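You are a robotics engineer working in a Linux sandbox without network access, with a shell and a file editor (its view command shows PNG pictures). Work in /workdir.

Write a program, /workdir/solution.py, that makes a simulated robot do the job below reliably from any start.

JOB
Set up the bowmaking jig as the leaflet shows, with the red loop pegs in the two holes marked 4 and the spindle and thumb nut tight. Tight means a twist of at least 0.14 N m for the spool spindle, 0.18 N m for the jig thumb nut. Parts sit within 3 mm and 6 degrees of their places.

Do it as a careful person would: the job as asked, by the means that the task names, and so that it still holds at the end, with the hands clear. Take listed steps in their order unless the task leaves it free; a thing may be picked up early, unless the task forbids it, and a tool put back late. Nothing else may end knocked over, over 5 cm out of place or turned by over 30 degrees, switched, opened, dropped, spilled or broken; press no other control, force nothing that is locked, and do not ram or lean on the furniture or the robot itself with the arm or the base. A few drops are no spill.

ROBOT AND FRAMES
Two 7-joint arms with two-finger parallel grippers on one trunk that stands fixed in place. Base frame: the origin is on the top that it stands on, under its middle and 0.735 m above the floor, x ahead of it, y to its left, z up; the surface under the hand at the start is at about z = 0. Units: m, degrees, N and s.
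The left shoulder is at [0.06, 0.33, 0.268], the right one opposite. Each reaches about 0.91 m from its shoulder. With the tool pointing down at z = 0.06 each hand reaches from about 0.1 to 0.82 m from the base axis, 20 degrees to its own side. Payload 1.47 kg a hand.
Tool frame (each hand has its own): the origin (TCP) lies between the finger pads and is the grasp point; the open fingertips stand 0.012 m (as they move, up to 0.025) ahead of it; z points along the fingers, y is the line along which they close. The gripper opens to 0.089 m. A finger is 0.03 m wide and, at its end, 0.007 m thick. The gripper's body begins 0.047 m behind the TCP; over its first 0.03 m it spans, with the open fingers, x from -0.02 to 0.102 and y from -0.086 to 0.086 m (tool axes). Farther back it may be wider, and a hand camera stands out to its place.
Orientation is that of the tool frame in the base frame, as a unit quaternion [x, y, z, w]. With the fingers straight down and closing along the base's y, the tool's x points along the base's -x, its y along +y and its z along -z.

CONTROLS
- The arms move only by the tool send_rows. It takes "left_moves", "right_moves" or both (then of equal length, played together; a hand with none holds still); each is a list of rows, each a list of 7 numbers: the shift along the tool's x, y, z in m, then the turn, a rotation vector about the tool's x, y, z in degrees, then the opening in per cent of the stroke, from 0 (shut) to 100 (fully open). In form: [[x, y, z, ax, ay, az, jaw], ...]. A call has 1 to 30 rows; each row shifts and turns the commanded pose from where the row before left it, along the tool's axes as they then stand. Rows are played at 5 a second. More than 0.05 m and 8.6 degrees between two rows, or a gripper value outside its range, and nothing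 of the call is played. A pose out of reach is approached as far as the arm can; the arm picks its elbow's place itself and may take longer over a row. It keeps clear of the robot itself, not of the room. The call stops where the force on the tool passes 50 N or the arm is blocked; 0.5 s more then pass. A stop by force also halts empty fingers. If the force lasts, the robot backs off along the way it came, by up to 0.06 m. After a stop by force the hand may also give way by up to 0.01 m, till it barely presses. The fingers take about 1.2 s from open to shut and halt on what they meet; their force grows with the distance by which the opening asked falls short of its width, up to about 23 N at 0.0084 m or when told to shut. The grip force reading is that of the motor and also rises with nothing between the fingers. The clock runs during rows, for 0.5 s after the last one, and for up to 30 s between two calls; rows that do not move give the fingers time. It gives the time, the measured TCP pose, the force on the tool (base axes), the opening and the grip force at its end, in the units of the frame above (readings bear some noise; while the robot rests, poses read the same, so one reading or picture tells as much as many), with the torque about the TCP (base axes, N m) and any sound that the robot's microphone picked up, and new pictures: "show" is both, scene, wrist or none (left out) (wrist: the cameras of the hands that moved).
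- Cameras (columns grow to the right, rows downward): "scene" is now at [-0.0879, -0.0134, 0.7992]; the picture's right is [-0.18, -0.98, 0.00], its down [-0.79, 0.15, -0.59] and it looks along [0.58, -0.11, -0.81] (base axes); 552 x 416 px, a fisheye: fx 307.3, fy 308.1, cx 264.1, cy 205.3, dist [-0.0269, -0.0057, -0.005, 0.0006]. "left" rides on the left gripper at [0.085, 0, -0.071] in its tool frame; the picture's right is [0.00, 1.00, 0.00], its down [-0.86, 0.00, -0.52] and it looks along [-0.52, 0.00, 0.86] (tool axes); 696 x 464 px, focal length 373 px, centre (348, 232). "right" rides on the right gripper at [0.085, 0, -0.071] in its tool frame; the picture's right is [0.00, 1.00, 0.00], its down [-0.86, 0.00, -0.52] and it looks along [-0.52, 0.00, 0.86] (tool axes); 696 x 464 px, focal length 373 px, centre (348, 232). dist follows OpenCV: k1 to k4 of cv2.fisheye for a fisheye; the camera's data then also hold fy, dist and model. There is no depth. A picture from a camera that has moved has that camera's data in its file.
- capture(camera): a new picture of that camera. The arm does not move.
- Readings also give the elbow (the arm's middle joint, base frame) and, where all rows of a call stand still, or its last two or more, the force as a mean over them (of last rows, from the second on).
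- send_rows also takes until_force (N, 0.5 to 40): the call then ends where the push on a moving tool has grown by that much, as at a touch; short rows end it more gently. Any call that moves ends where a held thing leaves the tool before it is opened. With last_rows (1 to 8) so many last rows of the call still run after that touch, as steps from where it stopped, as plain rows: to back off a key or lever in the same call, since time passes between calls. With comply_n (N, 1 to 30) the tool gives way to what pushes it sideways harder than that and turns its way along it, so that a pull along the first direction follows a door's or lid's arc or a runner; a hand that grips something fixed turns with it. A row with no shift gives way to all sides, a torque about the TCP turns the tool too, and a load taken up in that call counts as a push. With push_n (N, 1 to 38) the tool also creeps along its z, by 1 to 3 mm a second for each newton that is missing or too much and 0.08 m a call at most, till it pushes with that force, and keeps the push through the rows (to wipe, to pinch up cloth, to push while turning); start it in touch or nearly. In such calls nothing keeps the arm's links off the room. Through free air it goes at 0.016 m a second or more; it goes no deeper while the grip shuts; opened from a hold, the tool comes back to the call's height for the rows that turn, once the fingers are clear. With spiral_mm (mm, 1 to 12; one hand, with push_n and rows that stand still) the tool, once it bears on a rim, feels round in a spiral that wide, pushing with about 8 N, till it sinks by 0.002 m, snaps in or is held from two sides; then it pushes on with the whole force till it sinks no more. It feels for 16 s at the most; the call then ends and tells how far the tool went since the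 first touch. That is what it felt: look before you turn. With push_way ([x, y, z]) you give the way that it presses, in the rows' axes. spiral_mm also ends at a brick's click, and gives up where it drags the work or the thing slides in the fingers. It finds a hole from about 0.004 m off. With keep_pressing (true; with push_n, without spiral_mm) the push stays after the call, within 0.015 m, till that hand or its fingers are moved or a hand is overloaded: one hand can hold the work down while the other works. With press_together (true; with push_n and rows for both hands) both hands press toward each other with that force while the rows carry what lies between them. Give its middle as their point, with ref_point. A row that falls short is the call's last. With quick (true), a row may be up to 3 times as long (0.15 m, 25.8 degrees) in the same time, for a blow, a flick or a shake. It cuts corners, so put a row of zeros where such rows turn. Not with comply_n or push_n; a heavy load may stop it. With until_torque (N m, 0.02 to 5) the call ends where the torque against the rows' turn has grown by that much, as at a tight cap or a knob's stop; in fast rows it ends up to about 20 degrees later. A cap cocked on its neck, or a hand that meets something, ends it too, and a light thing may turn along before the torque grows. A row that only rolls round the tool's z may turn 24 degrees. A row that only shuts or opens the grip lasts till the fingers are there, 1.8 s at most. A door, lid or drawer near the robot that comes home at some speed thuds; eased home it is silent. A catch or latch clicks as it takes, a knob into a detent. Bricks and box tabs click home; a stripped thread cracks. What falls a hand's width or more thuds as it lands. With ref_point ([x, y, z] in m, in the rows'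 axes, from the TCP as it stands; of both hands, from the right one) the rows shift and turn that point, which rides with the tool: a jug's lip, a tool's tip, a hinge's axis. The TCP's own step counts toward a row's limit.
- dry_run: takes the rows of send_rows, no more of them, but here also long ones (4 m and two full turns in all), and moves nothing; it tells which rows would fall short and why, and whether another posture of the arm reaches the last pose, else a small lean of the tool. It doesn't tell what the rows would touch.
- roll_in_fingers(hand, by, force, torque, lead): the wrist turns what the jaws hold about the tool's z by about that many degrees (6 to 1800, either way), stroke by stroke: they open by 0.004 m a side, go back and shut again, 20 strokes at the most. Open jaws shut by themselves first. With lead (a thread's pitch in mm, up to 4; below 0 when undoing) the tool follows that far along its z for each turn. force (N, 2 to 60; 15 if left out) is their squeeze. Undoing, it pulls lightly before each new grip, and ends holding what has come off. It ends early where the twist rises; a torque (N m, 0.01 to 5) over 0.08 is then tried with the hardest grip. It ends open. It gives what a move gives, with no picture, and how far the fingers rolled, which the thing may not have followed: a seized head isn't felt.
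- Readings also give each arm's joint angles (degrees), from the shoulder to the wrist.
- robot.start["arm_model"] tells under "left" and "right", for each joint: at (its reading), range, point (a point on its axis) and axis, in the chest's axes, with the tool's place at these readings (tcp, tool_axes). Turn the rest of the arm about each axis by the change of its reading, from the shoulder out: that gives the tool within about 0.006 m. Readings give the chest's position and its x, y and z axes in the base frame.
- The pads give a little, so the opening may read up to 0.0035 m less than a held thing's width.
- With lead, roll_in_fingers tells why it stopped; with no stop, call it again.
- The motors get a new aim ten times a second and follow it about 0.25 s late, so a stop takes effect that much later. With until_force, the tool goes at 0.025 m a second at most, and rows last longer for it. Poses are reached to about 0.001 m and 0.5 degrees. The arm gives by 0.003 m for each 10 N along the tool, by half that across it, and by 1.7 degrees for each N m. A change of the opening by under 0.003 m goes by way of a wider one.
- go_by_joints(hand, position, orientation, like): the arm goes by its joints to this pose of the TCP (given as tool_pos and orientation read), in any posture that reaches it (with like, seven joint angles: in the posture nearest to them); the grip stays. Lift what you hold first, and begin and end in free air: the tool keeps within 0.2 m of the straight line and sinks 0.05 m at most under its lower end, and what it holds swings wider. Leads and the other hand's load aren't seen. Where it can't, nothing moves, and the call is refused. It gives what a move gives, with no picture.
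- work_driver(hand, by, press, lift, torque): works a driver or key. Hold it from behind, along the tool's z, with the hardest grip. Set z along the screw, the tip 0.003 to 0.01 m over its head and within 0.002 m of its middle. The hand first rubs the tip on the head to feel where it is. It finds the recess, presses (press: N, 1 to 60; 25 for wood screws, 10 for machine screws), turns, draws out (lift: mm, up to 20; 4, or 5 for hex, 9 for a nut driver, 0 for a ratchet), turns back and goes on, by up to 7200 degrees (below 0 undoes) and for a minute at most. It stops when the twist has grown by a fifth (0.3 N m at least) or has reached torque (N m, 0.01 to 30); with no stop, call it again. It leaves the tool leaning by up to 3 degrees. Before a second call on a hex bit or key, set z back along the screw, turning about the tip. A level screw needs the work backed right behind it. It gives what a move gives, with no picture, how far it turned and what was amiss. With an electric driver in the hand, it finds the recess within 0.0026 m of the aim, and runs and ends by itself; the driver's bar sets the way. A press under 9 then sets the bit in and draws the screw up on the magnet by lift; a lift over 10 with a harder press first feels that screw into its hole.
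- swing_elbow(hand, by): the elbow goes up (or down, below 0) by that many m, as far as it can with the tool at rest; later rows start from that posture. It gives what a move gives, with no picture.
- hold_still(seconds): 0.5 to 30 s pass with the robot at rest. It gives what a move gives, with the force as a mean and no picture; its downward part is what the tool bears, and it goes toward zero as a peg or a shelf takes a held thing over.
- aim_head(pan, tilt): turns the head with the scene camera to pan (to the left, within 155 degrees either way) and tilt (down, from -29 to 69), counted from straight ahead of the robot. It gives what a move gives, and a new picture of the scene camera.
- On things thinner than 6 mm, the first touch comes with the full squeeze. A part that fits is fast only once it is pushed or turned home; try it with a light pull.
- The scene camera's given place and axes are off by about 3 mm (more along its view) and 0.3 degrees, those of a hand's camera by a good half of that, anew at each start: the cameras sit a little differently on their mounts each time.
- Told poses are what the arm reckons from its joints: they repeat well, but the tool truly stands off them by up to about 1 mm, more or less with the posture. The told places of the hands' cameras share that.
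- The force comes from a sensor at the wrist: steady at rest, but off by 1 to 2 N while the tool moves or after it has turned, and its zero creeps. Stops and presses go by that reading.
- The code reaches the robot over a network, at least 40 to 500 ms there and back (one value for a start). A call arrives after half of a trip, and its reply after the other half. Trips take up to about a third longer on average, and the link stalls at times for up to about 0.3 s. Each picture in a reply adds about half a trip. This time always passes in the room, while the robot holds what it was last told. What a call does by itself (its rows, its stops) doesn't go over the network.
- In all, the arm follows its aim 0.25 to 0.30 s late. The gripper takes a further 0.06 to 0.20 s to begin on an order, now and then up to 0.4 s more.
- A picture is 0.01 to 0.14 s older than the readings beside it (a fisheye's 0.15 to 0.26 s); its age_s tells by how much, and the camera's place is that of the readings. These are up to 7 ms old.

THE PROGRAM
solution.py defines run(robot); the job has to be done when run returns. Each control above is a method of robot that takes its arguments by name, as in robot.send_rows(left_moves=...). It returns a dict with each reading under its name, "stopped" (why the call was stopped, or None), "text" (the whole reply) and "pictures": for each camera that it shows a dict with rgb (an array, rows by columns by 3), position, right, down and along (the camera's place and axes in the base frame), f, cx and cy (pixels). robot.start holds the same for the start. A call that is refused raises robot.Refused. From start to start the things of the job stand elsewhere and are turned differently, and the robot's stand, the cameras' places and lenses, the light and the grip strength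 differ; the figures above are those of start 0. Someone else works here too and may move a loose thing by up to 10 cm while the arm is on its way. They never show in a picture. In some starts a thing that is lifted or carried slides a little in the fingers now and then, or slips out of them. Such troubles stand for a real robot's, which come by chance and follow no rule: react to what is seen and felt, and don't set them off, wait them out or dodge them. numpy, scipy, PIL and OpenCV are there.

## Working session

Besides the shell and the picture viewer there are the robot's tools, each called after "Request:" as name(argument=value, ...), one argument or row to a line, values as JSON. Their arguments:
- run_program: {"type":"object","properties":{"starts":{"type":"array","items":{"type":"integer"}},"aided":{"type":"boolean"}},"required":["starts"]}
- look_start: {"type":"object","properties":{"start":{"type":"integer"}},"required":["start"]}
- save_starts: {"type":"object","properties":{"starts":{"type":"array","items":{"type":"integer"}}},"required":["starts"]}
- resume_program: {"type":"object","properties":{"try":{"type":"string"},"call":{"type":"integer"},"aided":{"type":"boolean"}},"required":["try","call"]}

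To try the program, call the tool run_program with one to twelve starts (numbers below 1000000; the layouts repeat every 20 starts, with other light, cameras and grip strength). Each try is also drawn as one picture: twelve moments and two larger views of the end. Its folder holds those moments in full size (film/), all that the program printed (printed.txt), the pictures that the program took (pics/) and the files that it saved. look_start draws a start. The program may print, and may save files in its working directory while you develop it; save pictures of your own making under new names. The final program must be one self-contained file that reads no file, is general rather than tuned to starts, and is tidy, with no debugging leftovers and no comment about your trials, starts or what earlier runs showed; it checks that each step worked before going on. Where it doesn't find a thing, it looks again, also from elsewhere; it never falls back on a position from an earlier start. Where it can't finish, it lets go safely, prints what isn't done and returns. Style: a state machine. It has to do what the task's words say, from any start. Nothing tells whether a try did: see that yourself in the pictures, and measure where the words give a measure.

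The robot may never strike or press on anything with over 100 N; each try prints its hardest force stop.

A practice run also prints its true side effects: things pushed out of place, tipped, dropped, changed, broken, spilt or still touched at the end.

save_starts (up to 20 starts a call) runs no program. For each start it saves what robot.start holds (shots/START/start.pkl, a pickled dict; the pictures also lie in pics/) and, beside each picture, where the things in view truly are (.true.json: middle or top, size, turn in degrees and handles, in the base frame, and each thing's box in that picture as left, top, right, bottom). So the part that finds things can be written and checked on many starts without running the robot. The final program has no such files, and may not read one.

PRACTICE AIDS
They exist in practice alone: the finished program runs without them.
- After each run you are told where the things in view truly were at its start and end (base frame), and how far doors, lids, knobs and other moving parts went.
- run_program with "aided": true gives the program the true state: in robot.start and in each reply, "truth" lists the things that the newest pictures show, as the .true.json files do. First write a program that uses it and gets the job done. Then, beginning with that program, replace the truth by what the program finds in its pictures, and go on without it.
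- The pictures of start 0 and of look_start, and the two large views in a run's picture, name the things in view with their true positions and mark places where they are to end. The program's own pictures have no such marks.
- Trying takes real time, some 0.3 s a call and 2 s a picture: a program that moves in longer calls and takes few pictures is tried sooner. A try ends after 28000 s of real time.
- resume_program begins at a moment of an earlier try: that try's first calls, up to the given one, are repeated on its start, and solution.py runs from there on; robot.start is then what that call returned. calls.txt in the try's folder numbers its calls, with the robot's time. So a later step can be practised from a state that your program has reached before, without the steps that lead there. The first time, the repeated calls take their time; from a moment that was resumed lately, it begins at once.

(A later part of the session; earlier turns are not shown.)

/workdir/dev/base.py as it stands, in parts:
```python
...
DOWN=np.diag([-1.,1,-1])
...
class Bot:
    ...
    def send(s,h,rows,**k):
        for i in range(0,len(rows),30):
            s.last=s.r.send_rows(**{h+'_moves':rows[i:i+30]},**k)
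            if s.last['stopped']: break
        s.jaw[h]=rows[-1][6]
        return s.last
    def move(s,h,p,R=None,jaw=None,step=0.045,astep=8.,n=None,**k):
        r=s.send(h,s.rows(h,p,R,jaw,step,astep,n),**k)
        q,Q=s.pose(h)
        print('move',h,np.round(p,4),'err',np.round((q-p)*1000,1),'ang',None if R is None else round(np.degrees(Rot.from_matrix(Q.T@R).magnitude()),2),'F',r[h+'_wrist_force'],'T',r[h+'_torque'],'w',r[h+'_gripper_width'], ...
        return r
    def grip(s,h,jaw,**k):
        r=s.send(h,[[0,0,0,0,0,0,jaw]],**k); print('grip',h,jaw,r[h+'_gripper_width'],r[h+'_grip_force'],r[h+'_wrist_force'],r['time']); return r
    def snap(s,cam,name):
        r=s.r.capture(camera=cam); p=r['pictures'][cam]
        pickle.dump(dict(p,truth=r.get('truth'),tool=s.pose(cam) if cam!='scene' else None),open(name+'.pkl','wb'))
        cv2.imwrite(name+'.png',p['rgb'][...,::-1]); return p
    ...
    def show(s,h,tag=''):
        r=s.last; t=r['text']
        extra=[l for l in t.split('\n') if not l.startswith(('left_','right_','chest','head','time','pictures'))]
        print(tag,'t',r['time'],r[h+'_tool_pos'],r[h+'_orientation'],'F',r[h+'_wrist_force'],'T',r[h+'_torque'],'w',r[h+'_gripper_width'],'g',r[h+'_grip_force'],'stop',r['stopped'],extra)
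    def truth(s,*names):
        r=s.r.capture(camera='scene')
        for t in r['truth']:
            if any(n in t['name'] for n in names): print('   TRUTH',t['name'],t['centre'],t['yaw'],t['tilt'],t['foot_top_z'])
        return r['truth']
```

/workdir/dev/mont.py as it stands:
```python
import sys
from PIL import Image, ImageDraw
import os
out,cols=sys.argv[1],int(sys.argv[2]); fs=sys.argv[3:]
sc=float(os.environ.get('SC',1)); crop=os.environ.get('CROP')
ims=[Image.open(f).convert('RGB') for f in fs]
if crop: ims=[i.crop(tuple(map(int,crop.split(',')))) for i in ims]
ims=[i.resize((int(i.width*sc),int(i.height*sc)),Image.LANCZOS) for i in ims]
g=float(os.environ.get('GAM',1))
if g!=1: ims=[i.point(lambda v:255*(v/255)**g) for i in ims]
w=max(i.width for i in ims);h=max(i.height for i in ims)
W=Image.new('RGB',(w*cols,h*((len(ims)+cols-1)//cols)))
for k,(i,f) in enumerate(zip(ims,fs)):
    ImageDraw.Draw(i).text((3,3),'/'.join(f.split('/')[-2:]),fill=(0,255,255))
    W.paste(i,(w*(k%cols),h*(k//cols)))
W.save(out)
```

Request:
run_program(
  starts=[0],
  aided=true,
)

```text
start 0: the program ran to its end; ended at 173 s after 117 calls; force stops 0; side effects: none; picture: runs/005_start0/film.png
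truly, at the start (base frame, m): tall dowel middle [0.481, 0.31, 0.072], turned -90.0 degrees; tall dowel middle [0.481, 0.25, 0.072], turned -90.0 degrees; loop peg middle [0.311, 0.18, 0.047], turned -90.0 degrees; loop peg middle [0.311, 0.12, 0.047], turned -90.0 degrees; wide ribbon spool middle [0.293, -0.16, 0.03], turned -1.0 degrees; tension washer middle [0.514, -0.234, 0.014], turned -163.0 degrees; spool spindle middle [0.516, -0.331, 0.047], turned 6.0 degrees; jig thumb nut middle [0.426, -0.345, 0.015], turned 78.0 degrees; bowmaking jig middle [0.43, -0.01, 0.027], turned -90.0 degrees; jig project board middle [0.498, -0.01, 0.015], turned -90.0 degrees; leaflet middle [0.684, -0.01, 0.142], turned -90.0 degrees
truly, at the end (base frame, m): tall dowel middle [0.422, 0.03, 0.078], turned -78.0 degrees; tall dowel middle [0.439, 0.03, 0.078], turned -79.0 degrees; loop peg middle [0.43, 0.131, 0.053], turned -85.0 degrees; loop peg middle [0.43, -0.071, 0.053], turned -81.0 degrees; wide ribbon spool middle [0.293, -0.16, 0.03], turned -1.0 degrees; tension washer middle [0.514, -0.234, 0.014], turned -163.0 degrees; spool spindle middle [0.516, -0.331, 0.047], turned 6.0 degrees; jig thumb nut middle [0.426, -0.345, 0.015], turned 78.0 degrees; bowmaking jig middle [0.431, -0.01, 0.027], turned -90.0 degrees; jig project board middle [0.498, -0.01, 0.015], turned -90.0 degrees; leaflet middle [0.684, -0.01, 0.142], turned -90.0 degrees
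02, -0.01] w 0.0161 g 23.0 stop stopped in row 15 (left hand): the force on the tool changed by as much as was asked; the commanded pose now lies on the row's line, as far along as the tool got ["left joints allow a turn about the tool's z of: [10.0, -360.0]", "stopped in row 15 (left hand): the force on the tool changed by as much as was asked; the commanded pose now lies on the row's line, as far along as the tool got"]
   TRUTH loop peg [0.431, 0.132, 0.053] -90.0 0 [0.02, 0.086]
   TRUTH loop peg [0.43, -0.071, 0.053] -81.0 0 [0.02, 0.086]
spiral t 164.8 [0.43, 0.1303, 0.0739] [0.0, 1.0, 0.012, 0.013] F [-0.5, 0.5, 1.6] T [0.01, -0.02, 0.0] w 0.0161 g 22.7 stop stopped in row 5 (left hand): it sank and bears again, or is held from two sides; the commanded pose is now the measured one ["left joints allow a turn about the tool's z of: [20.0, -360.0]", 'the left tool went since the first touch: [-0.0012, -0.0012, -0.0015]', 'stopped in row 5 (left hand): it sank and bears again, or is held from two sides; the commanded pose is now the measured one']
   TRUTH loop peg [0.43, 0.131, 0.053] -88.0 1 [0.02, 0.086]
   TRUTH loop peg [0.43, -0.071, 0.053] -81.0 0 [0.02, 0.086]
push t 167.6 [0.4329, 0.1299, 0.0616] [0.0, 1.0, 0.009, 0.01] F [-6.1, 4.5, 24.8] T [-0.03, 0.31, -0.07] w 0.0161 g 22.5 stop None ["left joints allow a turn about the tool's z of: [10.0, -360.0]"]
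   TRUTH loop peg [0.431, 0.131, 0.053] -88.0 1 [0.02, 0.086]
   TRUTH loop peg [0.43, -0.071, 0.053] -81.0 0 [0.02, 0.086]
pull t 168.9 [0.4326, 0.1307, 0.062] [0.0, 1.0, 0.008, 0.011] F [2.3, 0.6, 0.7] T [0.02, -0.08, -0.01] w 0.0161 g 22.7 stop stopped in row 2 (left hand): the force on the tool changed by as much as was asked; the commanded pose now lies on the row's line, as far along as the tool got ["left joints allow a turn about the tool's z of: [20.0, -360.0]", "stopped in row 2 (left hand): the force on the tool changed by as much as was asked; the commanded pose now lies on the row's line, as far along as the tool got"]
   TRUTH loop peg [0.43, 0.131, 0.053] -88.0 1 [0.02, 0.086]
   TRUTH loop peg [0.43, -0.071, 0.053] -81.0 0 [0.02, 0.086]
grip left 35 0.0307 0.1 [-0.2, 0.0, 0.0] 170.3
move left [0.4305 0.1298 0.2   ] err [ 0.  -0.4 -0.4] ang 0.26 F [-0.2, 0.0, -0.1] T [0.0, -0.02, 0.0] w 0.0307 stop None t 172.5 [91.2, -15.1, -59.4, 129.6, -15.3, 59.0, -139.3]
   TRUTH loop peg [0.43, 0.131, 0.053] -85.0 0 [0.02, 0.086]
   TRUTH loop peg [0.43, -0.071, 0.053] -81.0 0 [0.02, 0.086]
```

```bash
cd /workdir/runs; d=$(ls -d 0*|tail -1); cd $d; cut -c1-420 printed.txt | sed 's/stop None//'; python3 ../../dev/mont.py /tmp/m.png 3 fing*.png held0.png over0.png touch0.png held2.png over2.png after3.png
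```

```text
move right [ 0.35 -0.3   0.3 ] err [0.  0.1 0.4] ang 0.16 F [0.2, -0.1, -0.2] T [0.02, 0.02, 0.0] w 0.0889  t 1.6 [64.9, -53.0, -38.5, 135.6, -29.8, 90.3, -140.9]
move left [0.45 0.25 0.25] err [0.2 0.7 0.5] ang 0.2 F [0.1, 0.0, -0.1] T [0.0, 0.02, 0.0] w 0.0889  t 2.7 [77.1, -29.0, -56.2, 127.3, -25.1, 71.5, -147.2]
zero t 3.7 [0.4502, 0.2506, 0.2504] [0.001, 1.0, 0.0, 0.001] F [0.1, -0.1, 0.2] T [0.02, 0.02, 0.0] w 0.0889 g 0.0  ["left joints allow a turn about the tool's z of: [60.0, -340.0]"]
zero t 4.8 [0.4502, 0.2506, 0.2504] [0.001, 1.0, -0.001, 0.001] F [0.0, -0.2, 0.1] T [0.03, 0.0, -0.01] w 0.0889 g 0.1  ["left joints allow a turn about the tool's z of: [60.0, -340.0]"]
zero t 5.8 [0.4502, 0.2506, 0.2504] [0.001, 1.0, -0.001, 0.001] F [-0.1, -0.1, 0.1] T [0.01, -0.01, -0.01] w 0.0889 g 0.1  ["left joints allow a turn about the tool's z of: [60.0, -340.0]"]
0.3mm t 6.7 [0.4502, 0.2506, 0.2504] [0.001, 1.0, -0.001, 0.001] F [-0.2, 0.0, 0.1] T [0.0, -0.02, -0.01] w 0.0889 g 0.0  ["left joints allow a turn about the tool's z of: [60.0, -340.0]"]
0.3mm t 7.6 [0.4502, 0.2506, 0.2504] [0.001, 1.0, -0.001, 0.001] F [-0.2, 0.0, 0.1] T [0.0, -0.02, -0.01] w 0.0889 g 0.0  ["left joints allow a turn about the tool's z of: [60.0, -340.0]"]
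0.3mm t 8.4 [0.449, 0.2508, 0.2504] [0.001, 1.0, -0.001, 0.001] F [0.2, 0.1, 0.0] T [-0.01, 0.02, 0.0] w 0.0889 g 0.1  ["left joints allow a turn about the tool's z of: [60.0, -340.0]"]
grip left 60 0.0528 0.0 [0.3, 0.2, 0.1] 9.9
grip left 30 0.0268 0.0 [0.1, 0.1, 0.0] 11.3
grip left 0 0.0 18.3 [0.0, 0.1, 0.1] 13.2
move left [0.481 0.25  0.2  ] err [-0.5 -0.3 -0.1] ang 0.16 F [-0.2, 0.2, -0.4] T [-0.04, -0.02, 0.0] w 0.0307  t 14.5 [85.6, -18.8, -70.0, 127.5, -20.2, 60.8, -153.3]
move left [0.481 0.25  0.112] err [ 0.1  0.6 -0.3] ang 0.41 F [-0.2, 0.5, -0.5] T [-0.04, -0.03, 0.01] w 0.0307  t 16.3 [110.6, -15.0, -99.0, 134.5, -21.5, 45.2, -153.0]
move left [0.481 0.25  0.112] err [ 0.  -0.2  0.7] ang 0.26 F [0.3, 0.1, -0.1] T [-0.01, 0.04, -0.01] w 0.0307  t 17.2 [110.2, -15.0, -98.5, 134.4, -21.3, 45.4, -153.1]
grip left 0 0.0099 23.0 [0.1, 0.0, 0.0] 18.6
gripped t 18.6 [0.4811, 0.2499, 0.1127] [-0.001, 1.0, -0.003, -0.001] F [0.1, 0.0, 0.0] T [0.0, 0.01, 0.0] w 0.0099 g 23.0  ["left joints allow a turn about the tool's z of: [50.0, -340.0]"]
move left [0.481 0.25  0.117] err [ 1.   0.2 -0.8] ang 0.26 F [0.0, -0.2, 0.0] T [0.02, 0.0, 0.0] w 0.0099  t 19.5 [109.1, -14.9, -97.4, 134.1, -20.9, 45.9, -153.5]
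pull t 19.5 [0.482, 0.2502, 0.1162] [-0.002, 1.0, 0.001, 0.0] F [0.0, -0.2, 0.0] T [0.02, 0.0, 0.0] w 0.0099 g 22.9  ["left joints allow a turn about the tool's z of: [50.0, -340.0]"]
move left [0.481 0.25  0.162] err [-0.2  0.   0.7] ang 0.38 F [-0.1, -0.1, -0.2] T [0.02, -0.02, 0.0] w 0.0099  t 21.1 [92.0, -16.6, -78.3, 131.2, -20.3, 54.0, -153.9]
   TRUTH tall dowel [0.481, 0.31, 0.072] -90.0 0 [0.012, 0.132]
   TRUTH tall dowel [0.48, 0.25, 0.122] -91.0 0 [0.062, 0.182]
move left [0.4395 0.03   0.162 ] err [0.5 0.9 0.5] ang 0.16 F [0.0, 0.2, 0.1] T [-0.02, 0.01, -0.01] w 0.0099  t 24.0 [101.6, 16.5, -67.1, 119.4, 18.6, 55.5, -155.6]
move left [0.4395 0.03   0.142 ] err [-0.6 -1.2 -0.6] ang 0.16 F [0.2, 0.1, -0.1] T [-0.01, 0.02, 0.0] w 0.0099  t 25.7 [98.8, 18.8, -63.9, 120.6, 21.3, 52.9, -157.2]
   TRUTH tall dowel [0.481, 0.31, 0.072] -90.0 0 [0.012, 0.132]
   TRUTH tall dowel [0.438, 0.029, 0.101] -90.0 0 [0.041, 0.161]
move left [0.4395 0.03   0.107 ] err [-0.6 -1.4 29.6] ang 0.16 F [0.1, -0.2, 0.5] T [0.0, 0.03, 0.0] w 0.0099 stop stopped in row 6 (left hand): the force on the tool changed by as much as was asked; the commanded pose now lies on the row's line, as far along as the tool got t 27.8 [98.1, 19.3, -63.0, 120.9, 21.9, 52.2, -157.5]
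touch t 27.8 [0.4389, 0.0286, 0.1366] [0.001, 1.0, 0.0, -0.001] F [0.1, -0.2, 0.5] T [0.0, 0.03, 0.0] w 0.0099 g 22.7 stop stopped in row 6 (left hand): the force on the tool changed by as much as was asked; the commanded pose now lies on the row's line, as far along as the tool got ["left joints allow a turn about the tool's z of: [20.0, -360.0]", "stopped in row 6 (left hand): the force on the tool changed by as mu
   TRUTH tall dowel [0.481, 0.31, 0.072] -90.0 0 [0.012, 0.132]
   TRUTH tall dowel [0.438, 0.029, 0.096] -90.0 1 [0.036, 0.156]
spiral t 45.5 [0.4425, 0.0292, 0.1297] [-0.001, 1.0, 0.001, 0.004] F [1.1, -0.3, -0.3] T [0.02, -0.29, 0.01] w 0.0096 g 22.9  ["left joints allow a turn about the tool's z of: [20.0, -360.0]", 'the left tool went since the first touch: [0.0023, 0.0009, -0.0065]']
   TRUTH tall dowel [0.481, 0.31, 0.072] -90.0 0 [0.012, 0.132]
   TRUTH tall dowel [0.442, 0.03, 0.091] -78.0 3 [0.031, 0.152]
push t 48.3 [0.4442, 0.0287, 0.0961] [-0.002, 1.0, -0.001, 0.003] F [-0.9, 2.5, 14.4] T [0.16, 0.02, -0.01] w 0.0096 g 23.0  ["left joints allow a turn about the tool's z of: [20.0, -360.0]"]
   TRUTH tall dowel [0.481, 0.31, 0.072] -90.0 0 [0.012, 0.132]
   TRUTH tall dowel [0.442, 0.029, 0.078] -78.0 3 [0.018, 0.138]
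pull t 49.6 [0.4435, 0.0289, 0.0962] [-0.002, 1.0, -0.001, 0.005] F [1.2, 0.0, 0.5] T [0.01, -0.1, 0.0] w 0.0096 g 23.1 stop stopped in row 2 (left hand): the force on the tool changed by as much as was asked; the commanded pose now lies on the row's line, as far along as the tool got ["left joints allow a turn about the tool's z of: [20.0, -360.0]", "stopped in row 2 (left hand): the force on the tool changed by as 
   TRUTH tall dowel [0.481, 0.31, 0.072] -90.0 0 [0.012, 0.132]
   TRUTH tall dowel [0.442, 0.03, 0.078] -78.0 2 [0.018, 0.138]
grip left 35 0.0307 0.0 [0.0, -0.1, -0.3] 51.0
move left [0.4414 0.0284 0.2   ] err [-0.1  0.5 -0.6] ang 0.62 F [-0.3, -0.5, 0.0] T [0.07, -0.03, 0.0] w 0.0307  t 52.3 [98.0, 9.0, -62.2, 116.6, 9.3, 59.1, -148.9]
   TRUTH tall dowel [0.481, 0.31, 0.072] -90.0 0 [0.012, 0.132]
   TRUTH tall dowel [0.439, 0.03, 0.078] -79.0 0 [0.018, 0.138]
move left [0.475 0.31  0.2  ] err [-0.5  0.8  1.5] ang 0.43 F [0.3, 0.1, -0.3] T [-0.01, 0.03, 0.0] w 0.0307  t 54.7 [77.9, -25.5, -68.6, 129.2, -26.7, 63.8, -155.8]
move left [0.475 0.31  0.112] err [-0.4 -0.3 -0.7] ang 0.32 F [-0.3, -0.2, -0.4] T [0.03, -0.03, 0.0] w 0.0307  t 56.4 [94.3, -18.1, -90.6, 136.8, -25.5, 46.2, -157.8]
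move left [0.475 0.31  0.112] err [ 0.7 -0.4  0.4] ang 0.38 F [-0.1, 0.1, 0.2] T [-0.02, -0.02, -0.01] w 0.0307  t 57.2 [94.3, -18.2, -90.6, 136.6, -25.7, 46.3, -158.2]
grip left 0 0.0099 22.4 [0.2, 0.2, 0.1] 58.7
gripped t 58.7 [0.4758, 0.3098, 0.1127] [0.002, 1.0, 0.0, 0.002] F [0.2, 0.2, 0.1] T [-0.04, 0.01, -0.01] w 0.0099 g 22.4  ["left joints allow a turn about the tool's z of: [40.0, -360.0]"]
move left [0.475 0.31  0.117] err [ 0.2 -0.2 -0.3] ang 0.26 F [0.9, -0.2, 0.4] T [0.01, -0.07, 0.0] w 0.0099  t 60.3 [92.4, -18.3, -88.5, 136.5, -25.4, 46.9, -157.9]
pull t 60.3 [0.4752, 0.3098, 0.1167] [-0.002, 1.0, 0.0, -0.001] F [0.9, -0.2, 0.4] T [0.01, -0.07, 0.0] w 0.0099 g 23.0  ["left joints allow a turn about the tool's z of: [40.0, -350.0]"]
move left [0.475 0.31  0.162] err [-0.8  0.8 -0.2] ang 0.36 F [0.1, 0.0, -0.3] T [-0.01, 0.01, -0.01] w 0.0099  t 62.0 [81.0, -22.3, -74.7, 133.5, -26.2, 55.7, -157.3]
   TRUTH tall dowel [0.479, 0.311, 0.121] -90.0 1 [0.061, 0.181]
   TRUTH tall dowel [0.439, 0.03, 0.078] -79.0 0 [0.018, 0.138]
move left [0.4155 0.03   0.162 ] err [ 0.  -1.  -0.4] ang 0.34 F [-0.3, -0.1, 0.2] T [0.0, -0.05, 0.0] w 0.0099  t 64.5 [104.0, 8.6, -65.3, 124.0, 9.6, 52.7, -146.6]
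move left [0.4155 0.03   0.142 ] err [0.5 0.6 0.4] ang 0.62 F [-0.1, -0.3, -0.5] T [0.03, -0.01, 0.0] w 0.0099  t 65.3 [100.9, 11.4, -62.8, 125.3, 13.8, 50.3, -150.5]
   TRUTH tall dowel [0.421, 0.031, 0.101] -90.0 1 [0.041, 0.161]
move left [0.4155 0.03   0.107 ] err [ 0.3  0.7 28.7] ang 0.58 F [-0.2, -0.5, 0.2] T [-0.08, 0.04, 0.0] w 0.0099 stop stopped in row 6 (left hand): the force on the tool changed by as much as was asked; the commanded pose now lies on the row's line, as far along as the tool got t 67.6 [100.0, 12.2, -61.8, 125.8, 14.7, 49.2, -151.2]
touch t 67.6 [0.4158, 0.0307, 0.1357] [0.003, 1.0, -0.004, -0.001] F [-0.2, -0.5, 0.2] T [-0.08, 0.04, 0.0] w 0.0099 g 22.8 stop stopped in row 6 (left hand): the force on the tool changed by as much as was asked; the commanded pose now lies on the row's line, as far along as the tool got ["left joints allow a turn about the tool's z of: [30.0, -310.0]", "stopped in row 6 (left hand): the force on the tool changed by
   TRUTH tall dowel [0.421, 0.031, 0.095] -90.0 1 [0.035, 0.155]
spiral t 86.5 [0.4167, 0.0302, 0.115] [0.019, 1.0, -0.002, 0.002] F [0.2, -0.3, 8.6] T [-0.05, -0.09, -0.01] w 0.0099 g 22.3  ["left joints allow a turn about the tool's z of: [20.0, -320.0]", 'the left tool went since the first touch: [-0.0002, 0.0001, -0.0038]']
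   TRUTH tall dowel [0.42, 0.03, 0.078] -77.0 1 [0.018, 0.138]
push t 89.3 [0.418, 0.0296, 0.0913] [0.01, 1.0, -0.004, 0.003] F [-3.9, 2.7, 24.1] T [0.12, 0.15, 0.0] w 0.0099 g 22.4  ["left joints allow a turn about the tool's z of: [20.0, -320.0]"]
   TRUTH tall dowel [0.422, 0.03, 0.078] -78.0 0 [0.018, 0.138]
pull t 90.6 [0.4172, 0.0302, 0.0915] [0.01, 1.0, -0.003, 0.004] F [2.4, -1.7, 0.6] T [-0.07, -0.11, -0.01] w 0.0099 g 23.0 stop stopped in row 2 (left hand): the force on the tool changed by as much as was asked; the commanded pose now lies on the row's line, as far along as the tool got ["left joints allow a turn about the tool's z of: [20.0, -320.0]", "stopped in row 2 (left hand): the force on the tool changed by 
   TRUTH tall dowel [0.421, 0.03, 0.078] -78.0 0 [0.018, 0.138]
grip left 35 0.0307 0.1 [0.1, 0.0, 0.6] 92.0
move left [0.4155 0.0306 0.2   ] err [-0.9 -0.4 -0.4] ang 0.6 F [0.2, -0.2, -0.1] T [0.03, 0.02, -0.01] w 0.0307  t 93.4 [94.4, 1.2, -54.4, 121.0, 0.7, 58.3, -140.6]
   TRUTH tall dowel [0.422, 0.03, 0.078] -78.0 0 [0.018, 0.138]
   TRUTH tall dowel [0.439, 0.03, 0.078] -79.0 0 [0.018, 0.138]
move left [0.311 0.12  0.2  ] err [0.2 0.3 0.4] ang 0.36 F [0.1, -0.1, -0.1] T [0.03, 0.01, 0.0] w 0.0307  t 95.3 [85.3, -35.4, -40.9, 145.7, -24.7, 64.6, -118.5]
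move left [0.311 0.12  0.07 ] err [-0.9  0.4  0.1] ang 0.62 F [0.1, -0.2, -0.3] T [0.02, 0.01, 0.0] w 0.0307  t 97.5 [92.6, -15.6, -56.0, 156.2, -22.6, 35.3, -123.7]
move left [0.311 0.12  0.07 ] err [ 0.5 -0.4  0.5] ang 0.41 F [-0.2, 0.0, -0.1] T [0.0, -0.03, -0.01] w 0.0307  t 98.3 [92.2, -15.9, -56.0, 156.6, -23.1, 34.5, -123.6]
grip left 0 0.0161 22.7 [0.0, 0.2, -0.1] 99.7
gripped t 99.7 [0.3115, 0.1196, 0.0704] [-0.003, 1.0, -0.003, 0.0] F [0.0, 0.2, -0.1] T [-0.03, 0.01, -0.01] w 0.0161 g 22.7  ["left joints allow a turn about the tool's z of: [80.0, -310.0]"]
move left [0.311 0.12  0.075] err [ 0.4  0.  -0. ] ang 0.32 F [0.2, 0.0, -0.3] T [0.0, 0.03, -0.01] w 0.0161  t 100.6 [91.5, -16.8, -54.8, 156.2, -23.9, 36.1, -122.7]
pull t 100.6 [0.3114, 0.12, 0.075] [0.002, 1.0, 0.002, 0.0] F [0.2, 0.0, -0.3] T [0.0, 0.03, -0.01] w 0.0161 g 22.8  ["left joints allow a turn about the tool's z of: [80.0, -310.0]"]
move left [0.311 0.12  0.12 ] err [-0.8 -0.2  0.2] ang 0.34 F [-0.1, -0.1, -0.3] T [0.02, -0.02, -0.02] w 0.0161  t 102.2 [88.0, -26.6, -49.2, 153.6, -27.5, 47.9, -119.0]
   TRUTH loop peg [0.311, 0.18, 0.047] -90.0 0 [0.014, 0.08]
   TRUTH loop peg [0.31, 0.12, 0.097] -91.0 0 [0.064, 0.13]
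move left [0.311 0.12  0.13 ] err [ 0.2  0.2 -0.6] ang 0.58 F [-0.1, 0.0, -0.1] T [0.0, -0.01, 0.0] w 0.0161  t 103.6 [87.3, -28.2, -48.3, 153.0, -27.3, 49.7, -118.8]
move left [ 0.311  -0.0716  0.13  ] err [ 0.1 -0.4 -0.7] ang 0.23 F [0.2, 0.1, -0.3] T [-0.01, 0.01, -0.01] w 0.0161  t 105.3 [105.8, 12.4, -49.2, 124.1, 12.4, 48.6, -131.1]
move left [ 0.4305 -0.0716  0.12  ] err [-0.7 -0.2  0.2] ang 0.32 F [-0.2, 0.1, -0.3] T [0.0, -0.04, 0.0] w 0.0161  t 106.7 [86.7, 28.7, -44.9, 106.6, 24.7, 55.0, -149.4]
move left [ 0.4305 -0.0716  0.1   ] err [0.5 0.4 0.1] ang 0.2 F [0.0, -0.3, 0.4] T [0.05, -0.01, 0.0] w 0.0161  t 107.6 [85.5, 30.4, -43.2, 107.5, 25.9, 52.2, -150.1]
   TRUTH loop peg [0.311, 0.18, 0.047] -90.0 0 [0.014, 0.08]
   TRUTH loop peg [0.43, -0.071, 0.076] -90.0 0 [0.043, 0.109]
move left [ 0.4305 -0.0716  0.065 ] err [ 0.5  0.  11.4] ang 0.65 F [1.2, -0.1, 1.1] T [-0.04, 0.0, 0.0] w 0.0161 stop stopped in row 15 (left hand): the force on the tool changed by as much as was asked; the commanded pose now lies on the row's line, as far along as the tool got t 111.7 [83.7, 32.3, -40.8, 108.5, 28.0, 49.1, -151.1]
touch t 111.7 [0.431, -0.0716, 0.0764] [-0.004, 1.0, -0.004, 0.0] F [1.2, -0.1, 1.1] T [-0.04, 0.0, 0.0] w 0.0161 g 22.9 stop stopped in row 15 (left hand): the force on the tool changed by as much as was asked; the commanded pose now lies on the row's line, as far along as the tool got ["left joints allow a turn about the tool's z of: [30.0, -340.0]", "stopped in row 15 (left hand): the force on the tool changed by 
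   TRUTH loop peg [0.311, 0.18, 0.047] -90.0 0 [0.014, 0.08]
   TRUTH loop peg [0.43, -0.071, 0.053] -90.0 0 [0.02, 0.086]
spiral t 129.4 [0.4333, -0.0712, 0.0733] [0.0, 1.0, -0.008, 0.003] F [1.5, -3.1, 7.8] T [-0.1, -0.08, 0.0] w 0.0161 g 23.1  ["left joints allow a turn about the tool's z of: [80.0, -350.0]", 'the left tool went since the first touch: [0.0021, 0.0005, -0.0029]']
   TRUTH loop peg [0.311, 0.18, 0.047] -90.0 0 [0.014, 0.08]
   TRUTH loop peg [0.431, -0.071, 0.053] -83.0 2 [0.02, 0.086]
push t 132.2 [0.4336, -0.0716, 0.0616] [-0.001, 1.0, -0.006, 0.001] F [-4.6, 3.1, 24.4] T [0.22, 0.16, 0.01] w 0.0156 g 23.0  ["left joints allow a turn about the tool's z of: [80.0, -350.0]"]
   TRUTH loop peg [0.311, 0.18, 0.047] -90.0 0 [0.014, 0.08]
   TRUTH loop peg [0.431, -0.071, 0.053] -81.0 0 [0.02, 0.086]
pull t 133.5 [0.4331, -0.0716, 0.0617] [0.0, 1.0, -0.006, 0.001] F [0.1, -0.2, 0.6] T [0.0, -0.02, 0.01] w 0.0156 g 23.1 stop stopped in row 2 (left hand): the force on the tool changed by as much as was asked; the commanded pose now lies on the row's line, as far along as the tool got ["left joints allow a turn about the tool's z of: [80.0, -350.0]", "stopped in row 2 (left hand): the force on the tool changed by as
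   TRUTH loop peg [0.311, 0.18, 0.047] -90.0 0 [0.014, 0.08]
   TRUTH loop peg [0.43, -0.071, 0.053] -81.0 0 [0.02, 0.086]
grip left 35 0.0307 0.1 [0.0, -0.1, -0.2] 134.9
move left [ 0.433  -0.0716  0.2   ] err [0.2 0.1 0.1] ang 0.11 F [0.0, 0.1, -0.1] T [-0.01, 0.0, 0.0] w 0.0307  t 136.5 [82.4, 20.6, -40.6, 100.6, 14.6, 64.3, -142.8]
   TRUTH loop peg [0.311, 0.18, 0.047] -90.0 0 [0.014, 0.08]
   TRUTH loop peg [0.43, -0.071, 0.053] -81.0 0 [0.02, 0.086]
move left [0.311 0.18  0.2  ] err [ 0.5 -1.5  0.5] ang 0.11 F [0.0, -0.1, -0.2] T [0.01, 0.0, 0.01] w 0.0307  t 139.7 [72.1, -42.4, -36.1, 150.9, -25.5, 67.8, -126.0]
move left [0.311 0.18  0.07 ] err [-0.4  0.1  0.4] ang 0.26 F [0.1, 0.1, 0.3] T [-0.02, 0.02, 0.01] w 0.0307  t 141.8 [75.7, -23.8, -50.5, 162.5, -31.0, 37.5, -126.7]
move left [0.311 0.18  0.07 ] err [-0.5 -0.1 -0.5] ang 0.36 F [0.1, 0.1, 0.1] T [-0.01, 0.01, 0.01] w 0.0307  t 142.7 [75.7, -23.9, -51.0, 162.8, -30.9, 36.9, -127.1]
grip left 0 0.0161 23.1 [0.0, -0.1, -0.2] 144.1
gripped t 144.1 [0.3105, 0.1799, 0.0694] [0.0, 1.0, -0.003, -0.001] F [0.0, -0.1, -0.2] T [0.01, 0.01, 0.01] w 0.0161 g 23.1  ["left joints allow a turn about the tool's z of: [70.0, -330.0]"]
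move left [0.311 0.18  0.075] err [ 0.3 -0.2  0.4] ang 0.11 F [-0.3, -0.2, -0.2] T [-0.01, 0.02, 0.0] w 0.0161  t 145.2 [75.2, -25.0, -49.8, 162.2, -31.1, 38.9, -126.6]
pull t 145.2 [0.3113, 0.1798, 0.0754] [0.0, 1.0, 0.001, 0.0] F [-0.3, -0.2, -0.2] T [-0.01, 0.02, 0.0] w 0.0161 g 22.6  ["left joints allow a turn about the tool's z of: [70.0, -330.0]"]
move left [0.311 0.18  0.12 ] err [-0.2  1.  -0. ] ang 0.16 F [-0.1, -0.2, -0.4] T [0.03, -0.02, 0.01] w 0.0161  t 146.8 [73.0, -34.9, -44.7, 159.6, -31.2, 51.1, -125.2]
   TRUTH loop peg [0.311, 0.181, 0.098] -90.0 0 [0.064, 0.131]
   TRUTH loop peg [0.43, -0.071, 0.053] -81.0 0 [0.02, 0.086]
move left [0.311 0.18  0.13 ] err [-0.2  0.   0.2] ang 0.11 F [0.2, 0.0, -0.4] T [0.0, 0.04, 0.0] w 0.0161  t 148.2 [72.9, -36.2, -43.4, 158.7, -30.5, 53.4, -125.1]
move left [0.4305 0.1316 0.12  ] err [-0.9 -0.2 -0.7] ang 0.32 F [0.0, -0.1, -0.3] T [0.01, 0.01, 0.01] w 0.0161  t 150.3 [93.9, -0.2, -65.8, 136.5, 0.2, 43.7, -152.1]
move left [0.4305 0.1316 0.1   ] err [ 0.5 -0.2 -0.4] ang 0.36 F [-0.1, -0.3, -0.3] T [0.04, -0.01, 0.01] w 0.0161  t 151.1 [92.9, 5.4, -64.6, 137.6, 7.3, 40.1, -157.3]
   TRUTH loop peg [0.431, 0.132, 0.077] -90.0 0 [0.044, 0.11]
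   TRUTH loop peg [0.43, -0.071, 0.053] -81.0 0 [0.02, 0.086]
move left [0.4305 0.1316 0.065 ] err [ 0.5 -0.1 10.6] ang 0.26 F [0.1, -0.6, 0.4] T [-0.01, 0.02, -0.01] w 0.0161 stop stopped in row 15 (left hand): the force on the tool changed by as much as was asked; the commanded pose now lies on the row's line, as far along as the tool got t 155.2 [89.9, 12.3, -61.2, 137.7, 17.8, 37.8, -165.1]
touch t 155.2 [0.431, 0.1315, 0.0756] [0.001, 1.0, 0.0, -0.002] F [0.1, -0.6, 0.4] T [-0.01, 0.02, -0.01] w 0.0161 g 23.0 stop stopped in row 15 (left hand): the force on the tool changed by as much as was asked; the commanded pose now lies on the row's line, as far along as the tool got ["left joints allow a turn about the tool's z of: [10.0, -360.0]", "stopped in row 15 (left hand): the force on the tool changed by
   TRUTH loop peg [0.431, 0.132, 0.053] -90.0 0 [0.02, 0.086]
   TRUTH loop peg [0.43, -0.071, 0.053] -81.0 0 [0.02, 0.086]
spiral t 164.8 [0.43, 0.1303, 0.0739] [0.0, 1.0, 0.012, 0.013] F [-0.5, 0.5, 1.6] T [0.01, -0.02, 0.0] w 0.0161 g 22.7 stop stopped in row 5 (left hand): it sank and bears again, or is held from two sides; the commanded pose is now the measured one ["left joints allow a turn about the tool's z of: [20.0, -360.0]", 'the left tool went since the first touch: [-0.0012, -0.0012, -0.0015]', 'stopped in row 5 (left hand): 
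   TRUTH loop peg [0.43, 0.131, 0.053] -88.0 1 [0.02, 0.086]
   TRUTH loop peg [0.43, -0.071, 0.053] -81.0 0 [0.02, 0.086]
push t 167.6 [0.4329, 0.1299, 0.0616] [0.0, 1.0, 0.009, 0.01] F [-6.1, 4.5, 24.8] T [-0.03, 0.31, -0.07] w 0.0161 g 22.5  ["left joints allow a turn about the tool's z of: [10.0, -360.0]"]
   TRUTH loop peg [0.431, 0.131, 0.053] -88.0 1 [0.02, 0.086]
   TRUTH loop peg [0.43, -0.071, 0.053] -81.0 0 [0.02, 0.086]
pull t 168.9 [0.4326, 0.1307, 0.062] [0.0, 1.0, 0.008, 0.011] F [2.3, 0.6, 0.7] T [0.02, -0.08, -0.01] w 0.0161 g 22.7 stop stopped in row 2 (left hand): the force on the tool changed by as much as was asked; the commanded pose now lies on the row's line, as far along as the tool got ["left joints allow a turn about the tool's z of: [20.0, -360.0]", "stopped in row 2 (left hand): the force on the tool changed by as m
   TRUTH loop peg [0.43, 0.131, 0.053] -88.0 1 [0.02, 0.086]
   TRUTH loop peg [0.43, -0.071, 0.053] -81.0 0 [0.02, 0.086]
grip left 35 0.0307 0.1 [-0.2, 0.0, 0.0] 170.3
move left [0.4305 0.1298 0.2   ] err [ 0.  -0.4 -0.4] ang 0.26 F [-0.2, 0.0, -0.1] T [0.0, -0.02, 0.0] w 0.0307  t 172.5 [91.2, -15.1, -59.4, 129.6, -15.3, 59.0, -139.3]
   TRUTH loop peg [0.43, 0.131, 0.053] -85.0 0 [0.02, 0.086]
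   TRUTH loop peg [0.43, -0.071, 0.053] -81.0 0 [0.02, 0.086]
```

View /tmp/m.png

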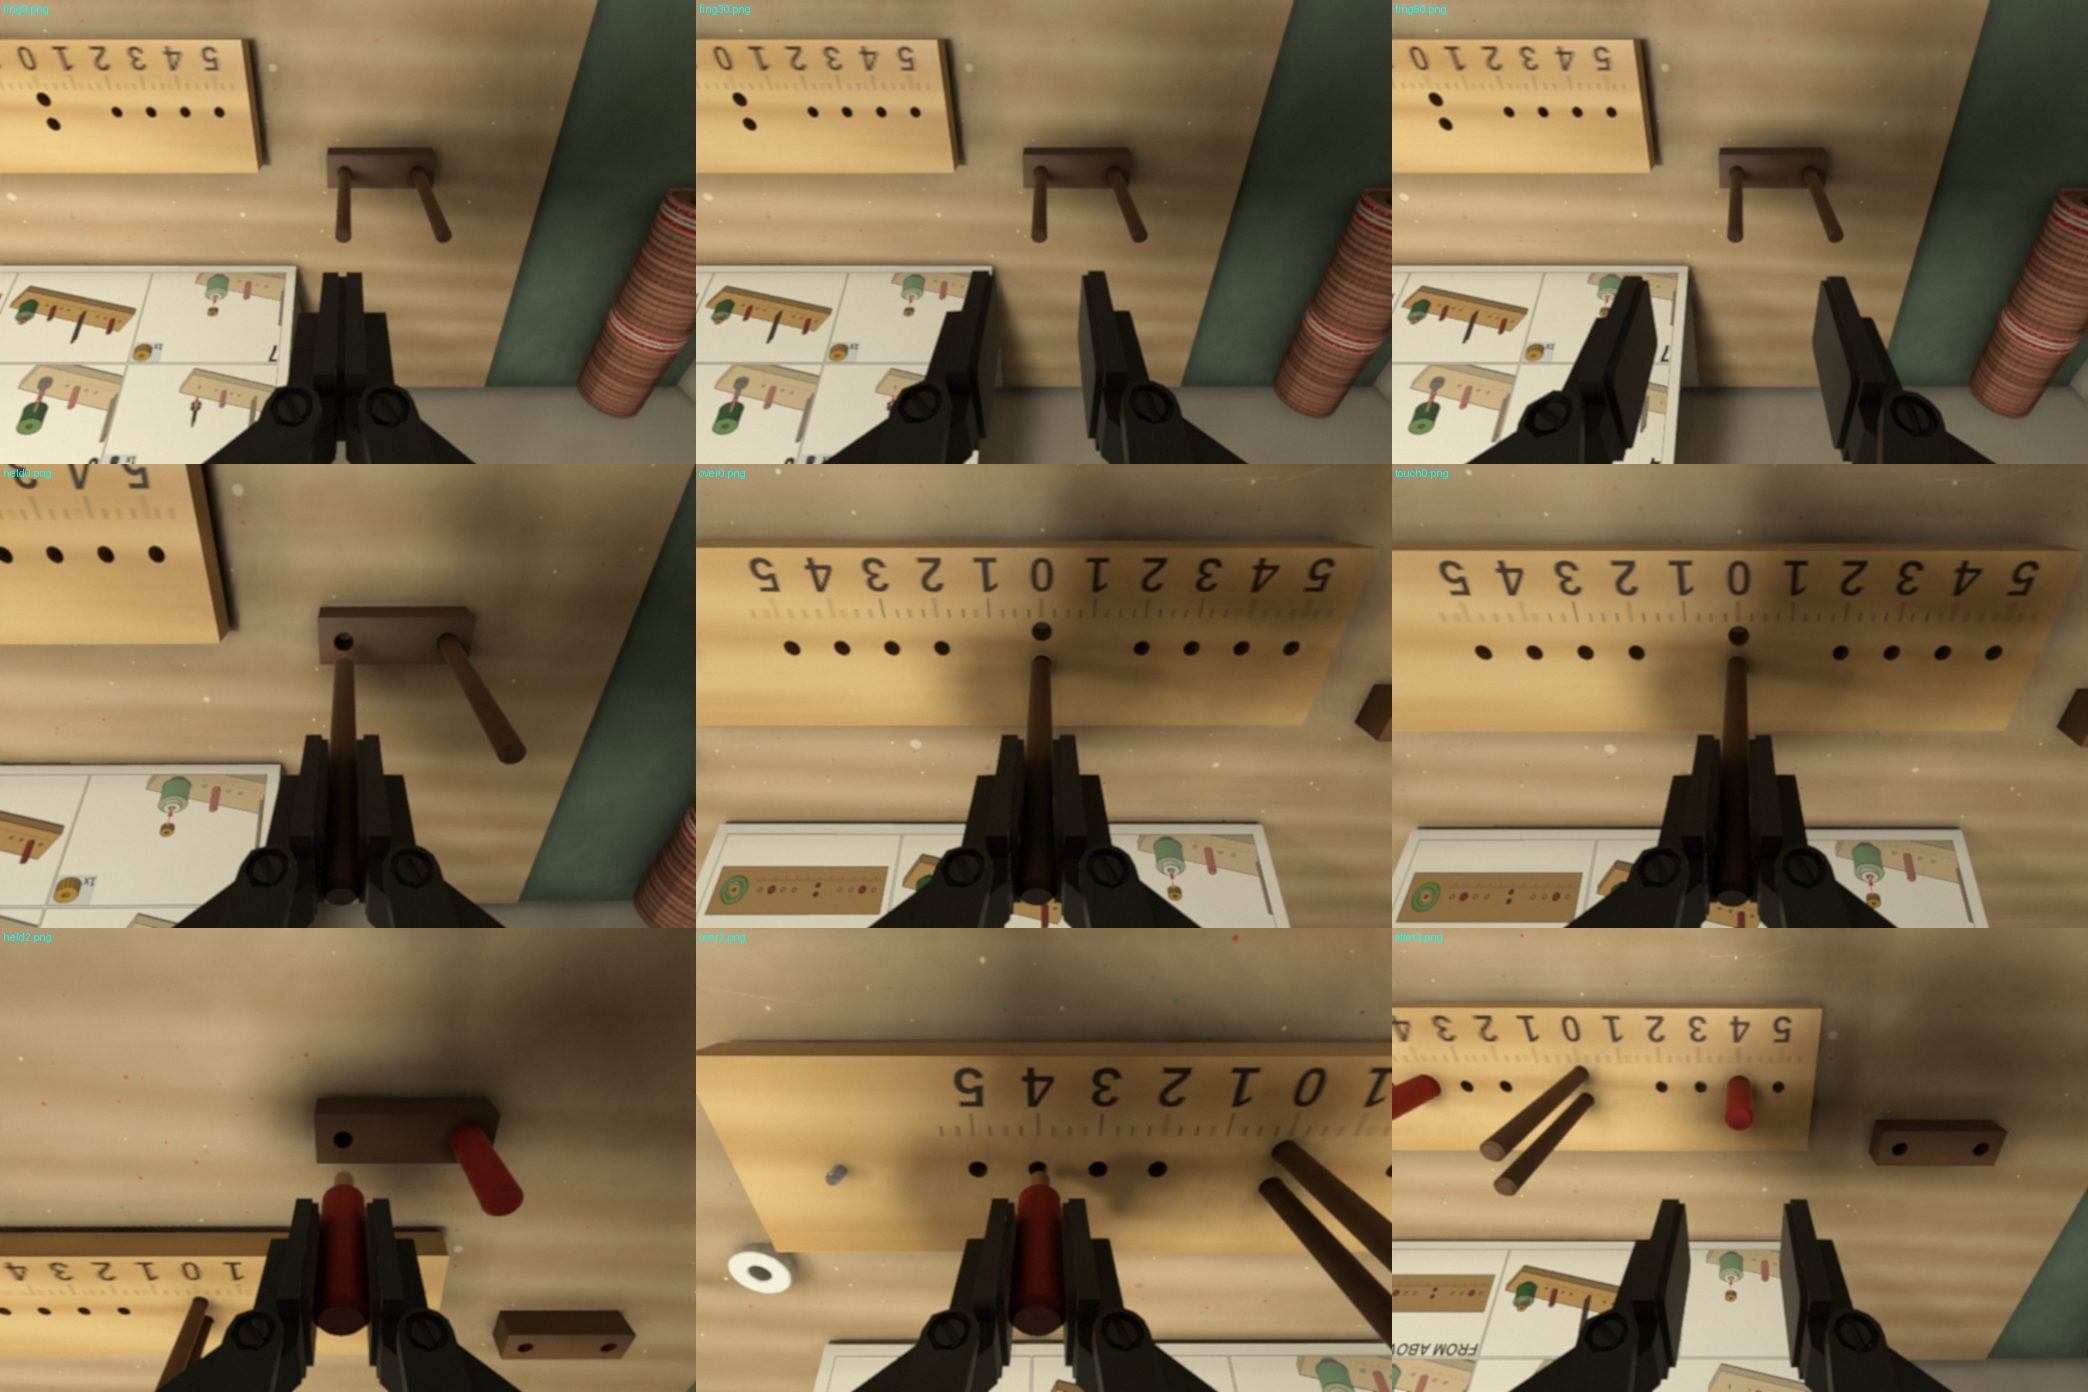

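```bash
cd /workdir; python3 - <<'E'
s=open('dev/base.py').read()
s=s.replace("""        print('move',h,np.round(p,4),'err',np.round((q-p)*1000,1),'ang',None if R is None else round(np.degrees(Rot.from_matrix(Q.T@R).magnitude()),2),'F',r[h+'_wrist_force'],'T',r[h+'_torque'],'w',r[h+'_gripper_width'],'stop',r['stopped'],'t',r['time'],r[h+'_joint angles'])""","""        if r['stopped'] or np.linalg.norm(q-p)>0.003: print('move',h,np.round(p,4),'err',np.round((q-p)*1000,1),'F',r[h+'_wrist_force'],'stop',(r['stopped'] or '')[:80],'t',r['time'],r[h+'_joint angles'])""")
s=s.replace("""'stop',r['stopped'],extra)""","""'J7',r[h+'_joint angles'][6],[e[:230] for e in extra if 'allow a turn' not in e])""")
open('dev/base.py','w').write(s)
E
cat > dev/e4.py <<'E'
def run(robot):
    b=Bot(robot)
    b.move('left',[0.3,0.35,0.3],DOWN)
    h='right'
    S=(0.4305,-0.155)
    b.move(h,[0.516,-0.331,0.15],DOWN,jaw=55)
    b.move(h,[0.516,-0.331,0.07],DOWN,step=0.02)
    b.move(h,[0.516,-0.331,0.055],DOWN)
    b.grip(h,0); b.show(h,'gripped')
    b.move(h,[0.516,-0.331,0.11],DOWN,step=0.02)
    b.move(h,[*S,0.11],DOWN)
    b.move(h,[*S,0.098],DOWN)
    b.snap(h,'sp_over'); b.truth('spindle')
    b.move(h,[*S,0.075],DOWN,step=0.002,until_force=4); b.show(h,'touch'); b.truth('spindle')
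    b.send(h,[[0,0,0,0,0,0,0]]*5,push_n=6); b.show(h,'push'); b.truth('spindle')
    b.snap(h,'sp_on')
    for i in range(6):
        b.last=robot.roll_in_fingers(hand=h,by=720,lead=1.0,torque=0.2,force=20); b.show(h,'roll'); b.truth('spindle','making')
        print(b.last.keys())
        b.snap(h,f'sp_roll{i}')
    b.jaw[h]=50
    b.grip(h,50)
    b.move(h,[*S,0.16]); b.truth('spindle'); b.snap(h,'sp_done')
E
cat dev/base.py dev/e4.py > solution.py
```

```text
(no output)
```

Request:
resume_program(
  try="runs/005_start0",
  call=117,
  aided=true,
)

```text
start 0: the program ran to its end; ended at 465 s after 37 calls; force stops 0; side effects: none; picture: runs/006_start0/film.png
truly, at the start (base frame, m): tall dowel middle [0.481, 0.31, 0.072], turned -90.0 degrees; tall dowel middle [0.481, 0.25, 0.072], turned -90.0 degrees; loop peg middle [0.311, 0.18, 0.047], turned -90.0 degrees; loop peg middle [0.311, 0.12, 0.047], turned -90.0 degrees; wide ribbon spool middle [0.293, -0.16, 0.03], turned -1.0 degrees; tension washer middle [0.514, -0.234, 0.014], turned -163.0 degrees; spool spindle middle [0.516, -0.331, 0.047], turned 6.0 degrees; jig thumb nut middle [0.426, -0.345, 0.015], turned 78.0 degrees; bowmaking jig middle [0.43, -0.01, 0.027], turned -90.0 degrees; jig project board middle [0.498, -0.01, 0.015], turned -90.0 degrees; leaflet middle [0.684, -0.01, 0.142], turned -90.0 degrees
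truly, at the end (base frame, m): tall dowel middle [0.422, 0.03, 0.078], turned -78.0 degrees; tall dowel middle [0.44, 0.03, 0.078], turned -78.0 degrees; loop peg middle [0.43, 0.131, 0.053], turned -85.0 degrees; loop peg middle [0.431, -0.071, 0.053], turned -81.0 degrees; wide ribbon spool middle [0.293, -0.16, 0.03], turned -1.0 degrees; tension washer middle [0.514, -0.234, 0.014], turned -163.0 degrees; spool spindle middle [0.431, -0.155, 0.074], turned 21.0 degrees; jig thumb nut middle [0.426, -0.345, 0.015], turned 78.0 degrees; bowmaking jig middle [0.431, -0.01, 0.027], turned -90.0 degrees; jig project board middle [0.498, -0.01, 0.015], turned -90.0 degrees; leaflet middle [0.684, -0.01, 0.142], turned -90.0 degrees
 J7 40.5 ['fingers rolled: 169.0', 'strokes: 4', 'stopped: it turns too hard, or the strokes slip, at about 0.19 N m']
   TRUTH spool spindle [0.43, -0.155, 0.074] 21.0 0 [0.036, 0.111]
   TRUTH bowmaking jig [0.43, -0.01, 0.027] -90.0 0 [0.009, 0.045]
dict_keys(['stopped', 'text', 'time', 'left_tool_pos', 'left_orientation', 'left_wrist_force', 'left_mean force', 'left_torque', 'left_gripper_width', 'left_grip_force', 'left_joint angles', 'left_elbow', 'right_tool_pos', 'right_orientation', 'right_wrist_force', 'right_mean force', 'right_torque', 'right_gripper_width', 'right_grip_force', 'right_joint angles', 'right_elbow', 'chest position', 'chest axes', 'head pan, tilt', 'fingers rolled', 'strokes', 'truth', 'pictures'])
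roll t 393.4 [0.4305, -0.1549, 0.0795] [0.975, 0.222, -0.013, 0.004] F [-0.1, -0.4, 0.0] T [0.06, 0.01, 0.01] w 0.0187 g 0.1 J7 31.8 ['fingers rolled: 143.0', 'strokes: 4', 'stopped: it turns too hard, or the strokes slip, at about 0.16 N m']
   TRUTH spool spindle [0.43, -0.155, 0.074] 21.0 0 [0.036, 0.111]
   TRUTH bowmaking jig [0.43, -0.01, 0.027] -90.0 0 [0.009, 0.045]
dict_keys(['stopped', 'text', 'time', 'left_tool_pos', 'left_orientation', 'left_wrist_force', 'left_mean force', 'left_torque', 'left_gripper_width', 'left_grip_force', 'left_joint angles', 'left_elbow', 'right_tool_pos', 'right_orientation', 'right_wrist_force', 'right_mean force', 'right_torque', 'right_gripper_width', 'right_grip_force', 'right_joint angles', 'right_elbow', 'chest position', 'chest axes', 'head pan, tilt', 'fingers rolled', 'strokes', 'truth', 'pictures'])
roll t 462.0 [0.4277, -0.1588, 0.0805] [0.975, 0.223, -0.006, 0.002] F [0.4, -0.6, 0.4] T [0.08, 0.08, 0.01] w 0.0387 g 0.0 J7 31.6 ['fingers rolled: 720.0', 'strokes: 6']
   TRUTH spool spindle [0.431, -0.155, 0.074] 21.0 0 [0.036, 0.111]
   TRUTH bowmaking jig [0.431, -0.01, 0.027] -90.0 0 [0.009, 0.045]
dict_keys(['stopped', 'text', 'time', 'left_tool_pos', 'left_orientation', 'left_wrist_force', 'left_mean force', 'left_torque', 'left_gripper_width', 'left_grip_force', 'left_joint angles', 'left_elbow', 'right_tool_pos', 'right_orientation', 'right_wrist_force', 'right_mean force', 'right_torque', 'right_gripper_width', 'right_grip_force', 'right_joint angles', 'right_elbow', 'chest position', 'chest axes', 'head pan, tilt', 'fingers rolled', 'strokes', 'truth', 'pictures'])
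grip right 50 0.0447 0.1 [0.4, -0.4, 0.3] 463.5
   TRUTH spool spindle [0.431, -0.155, 0.074] 21.0 0 [0.036, 0.111]
```

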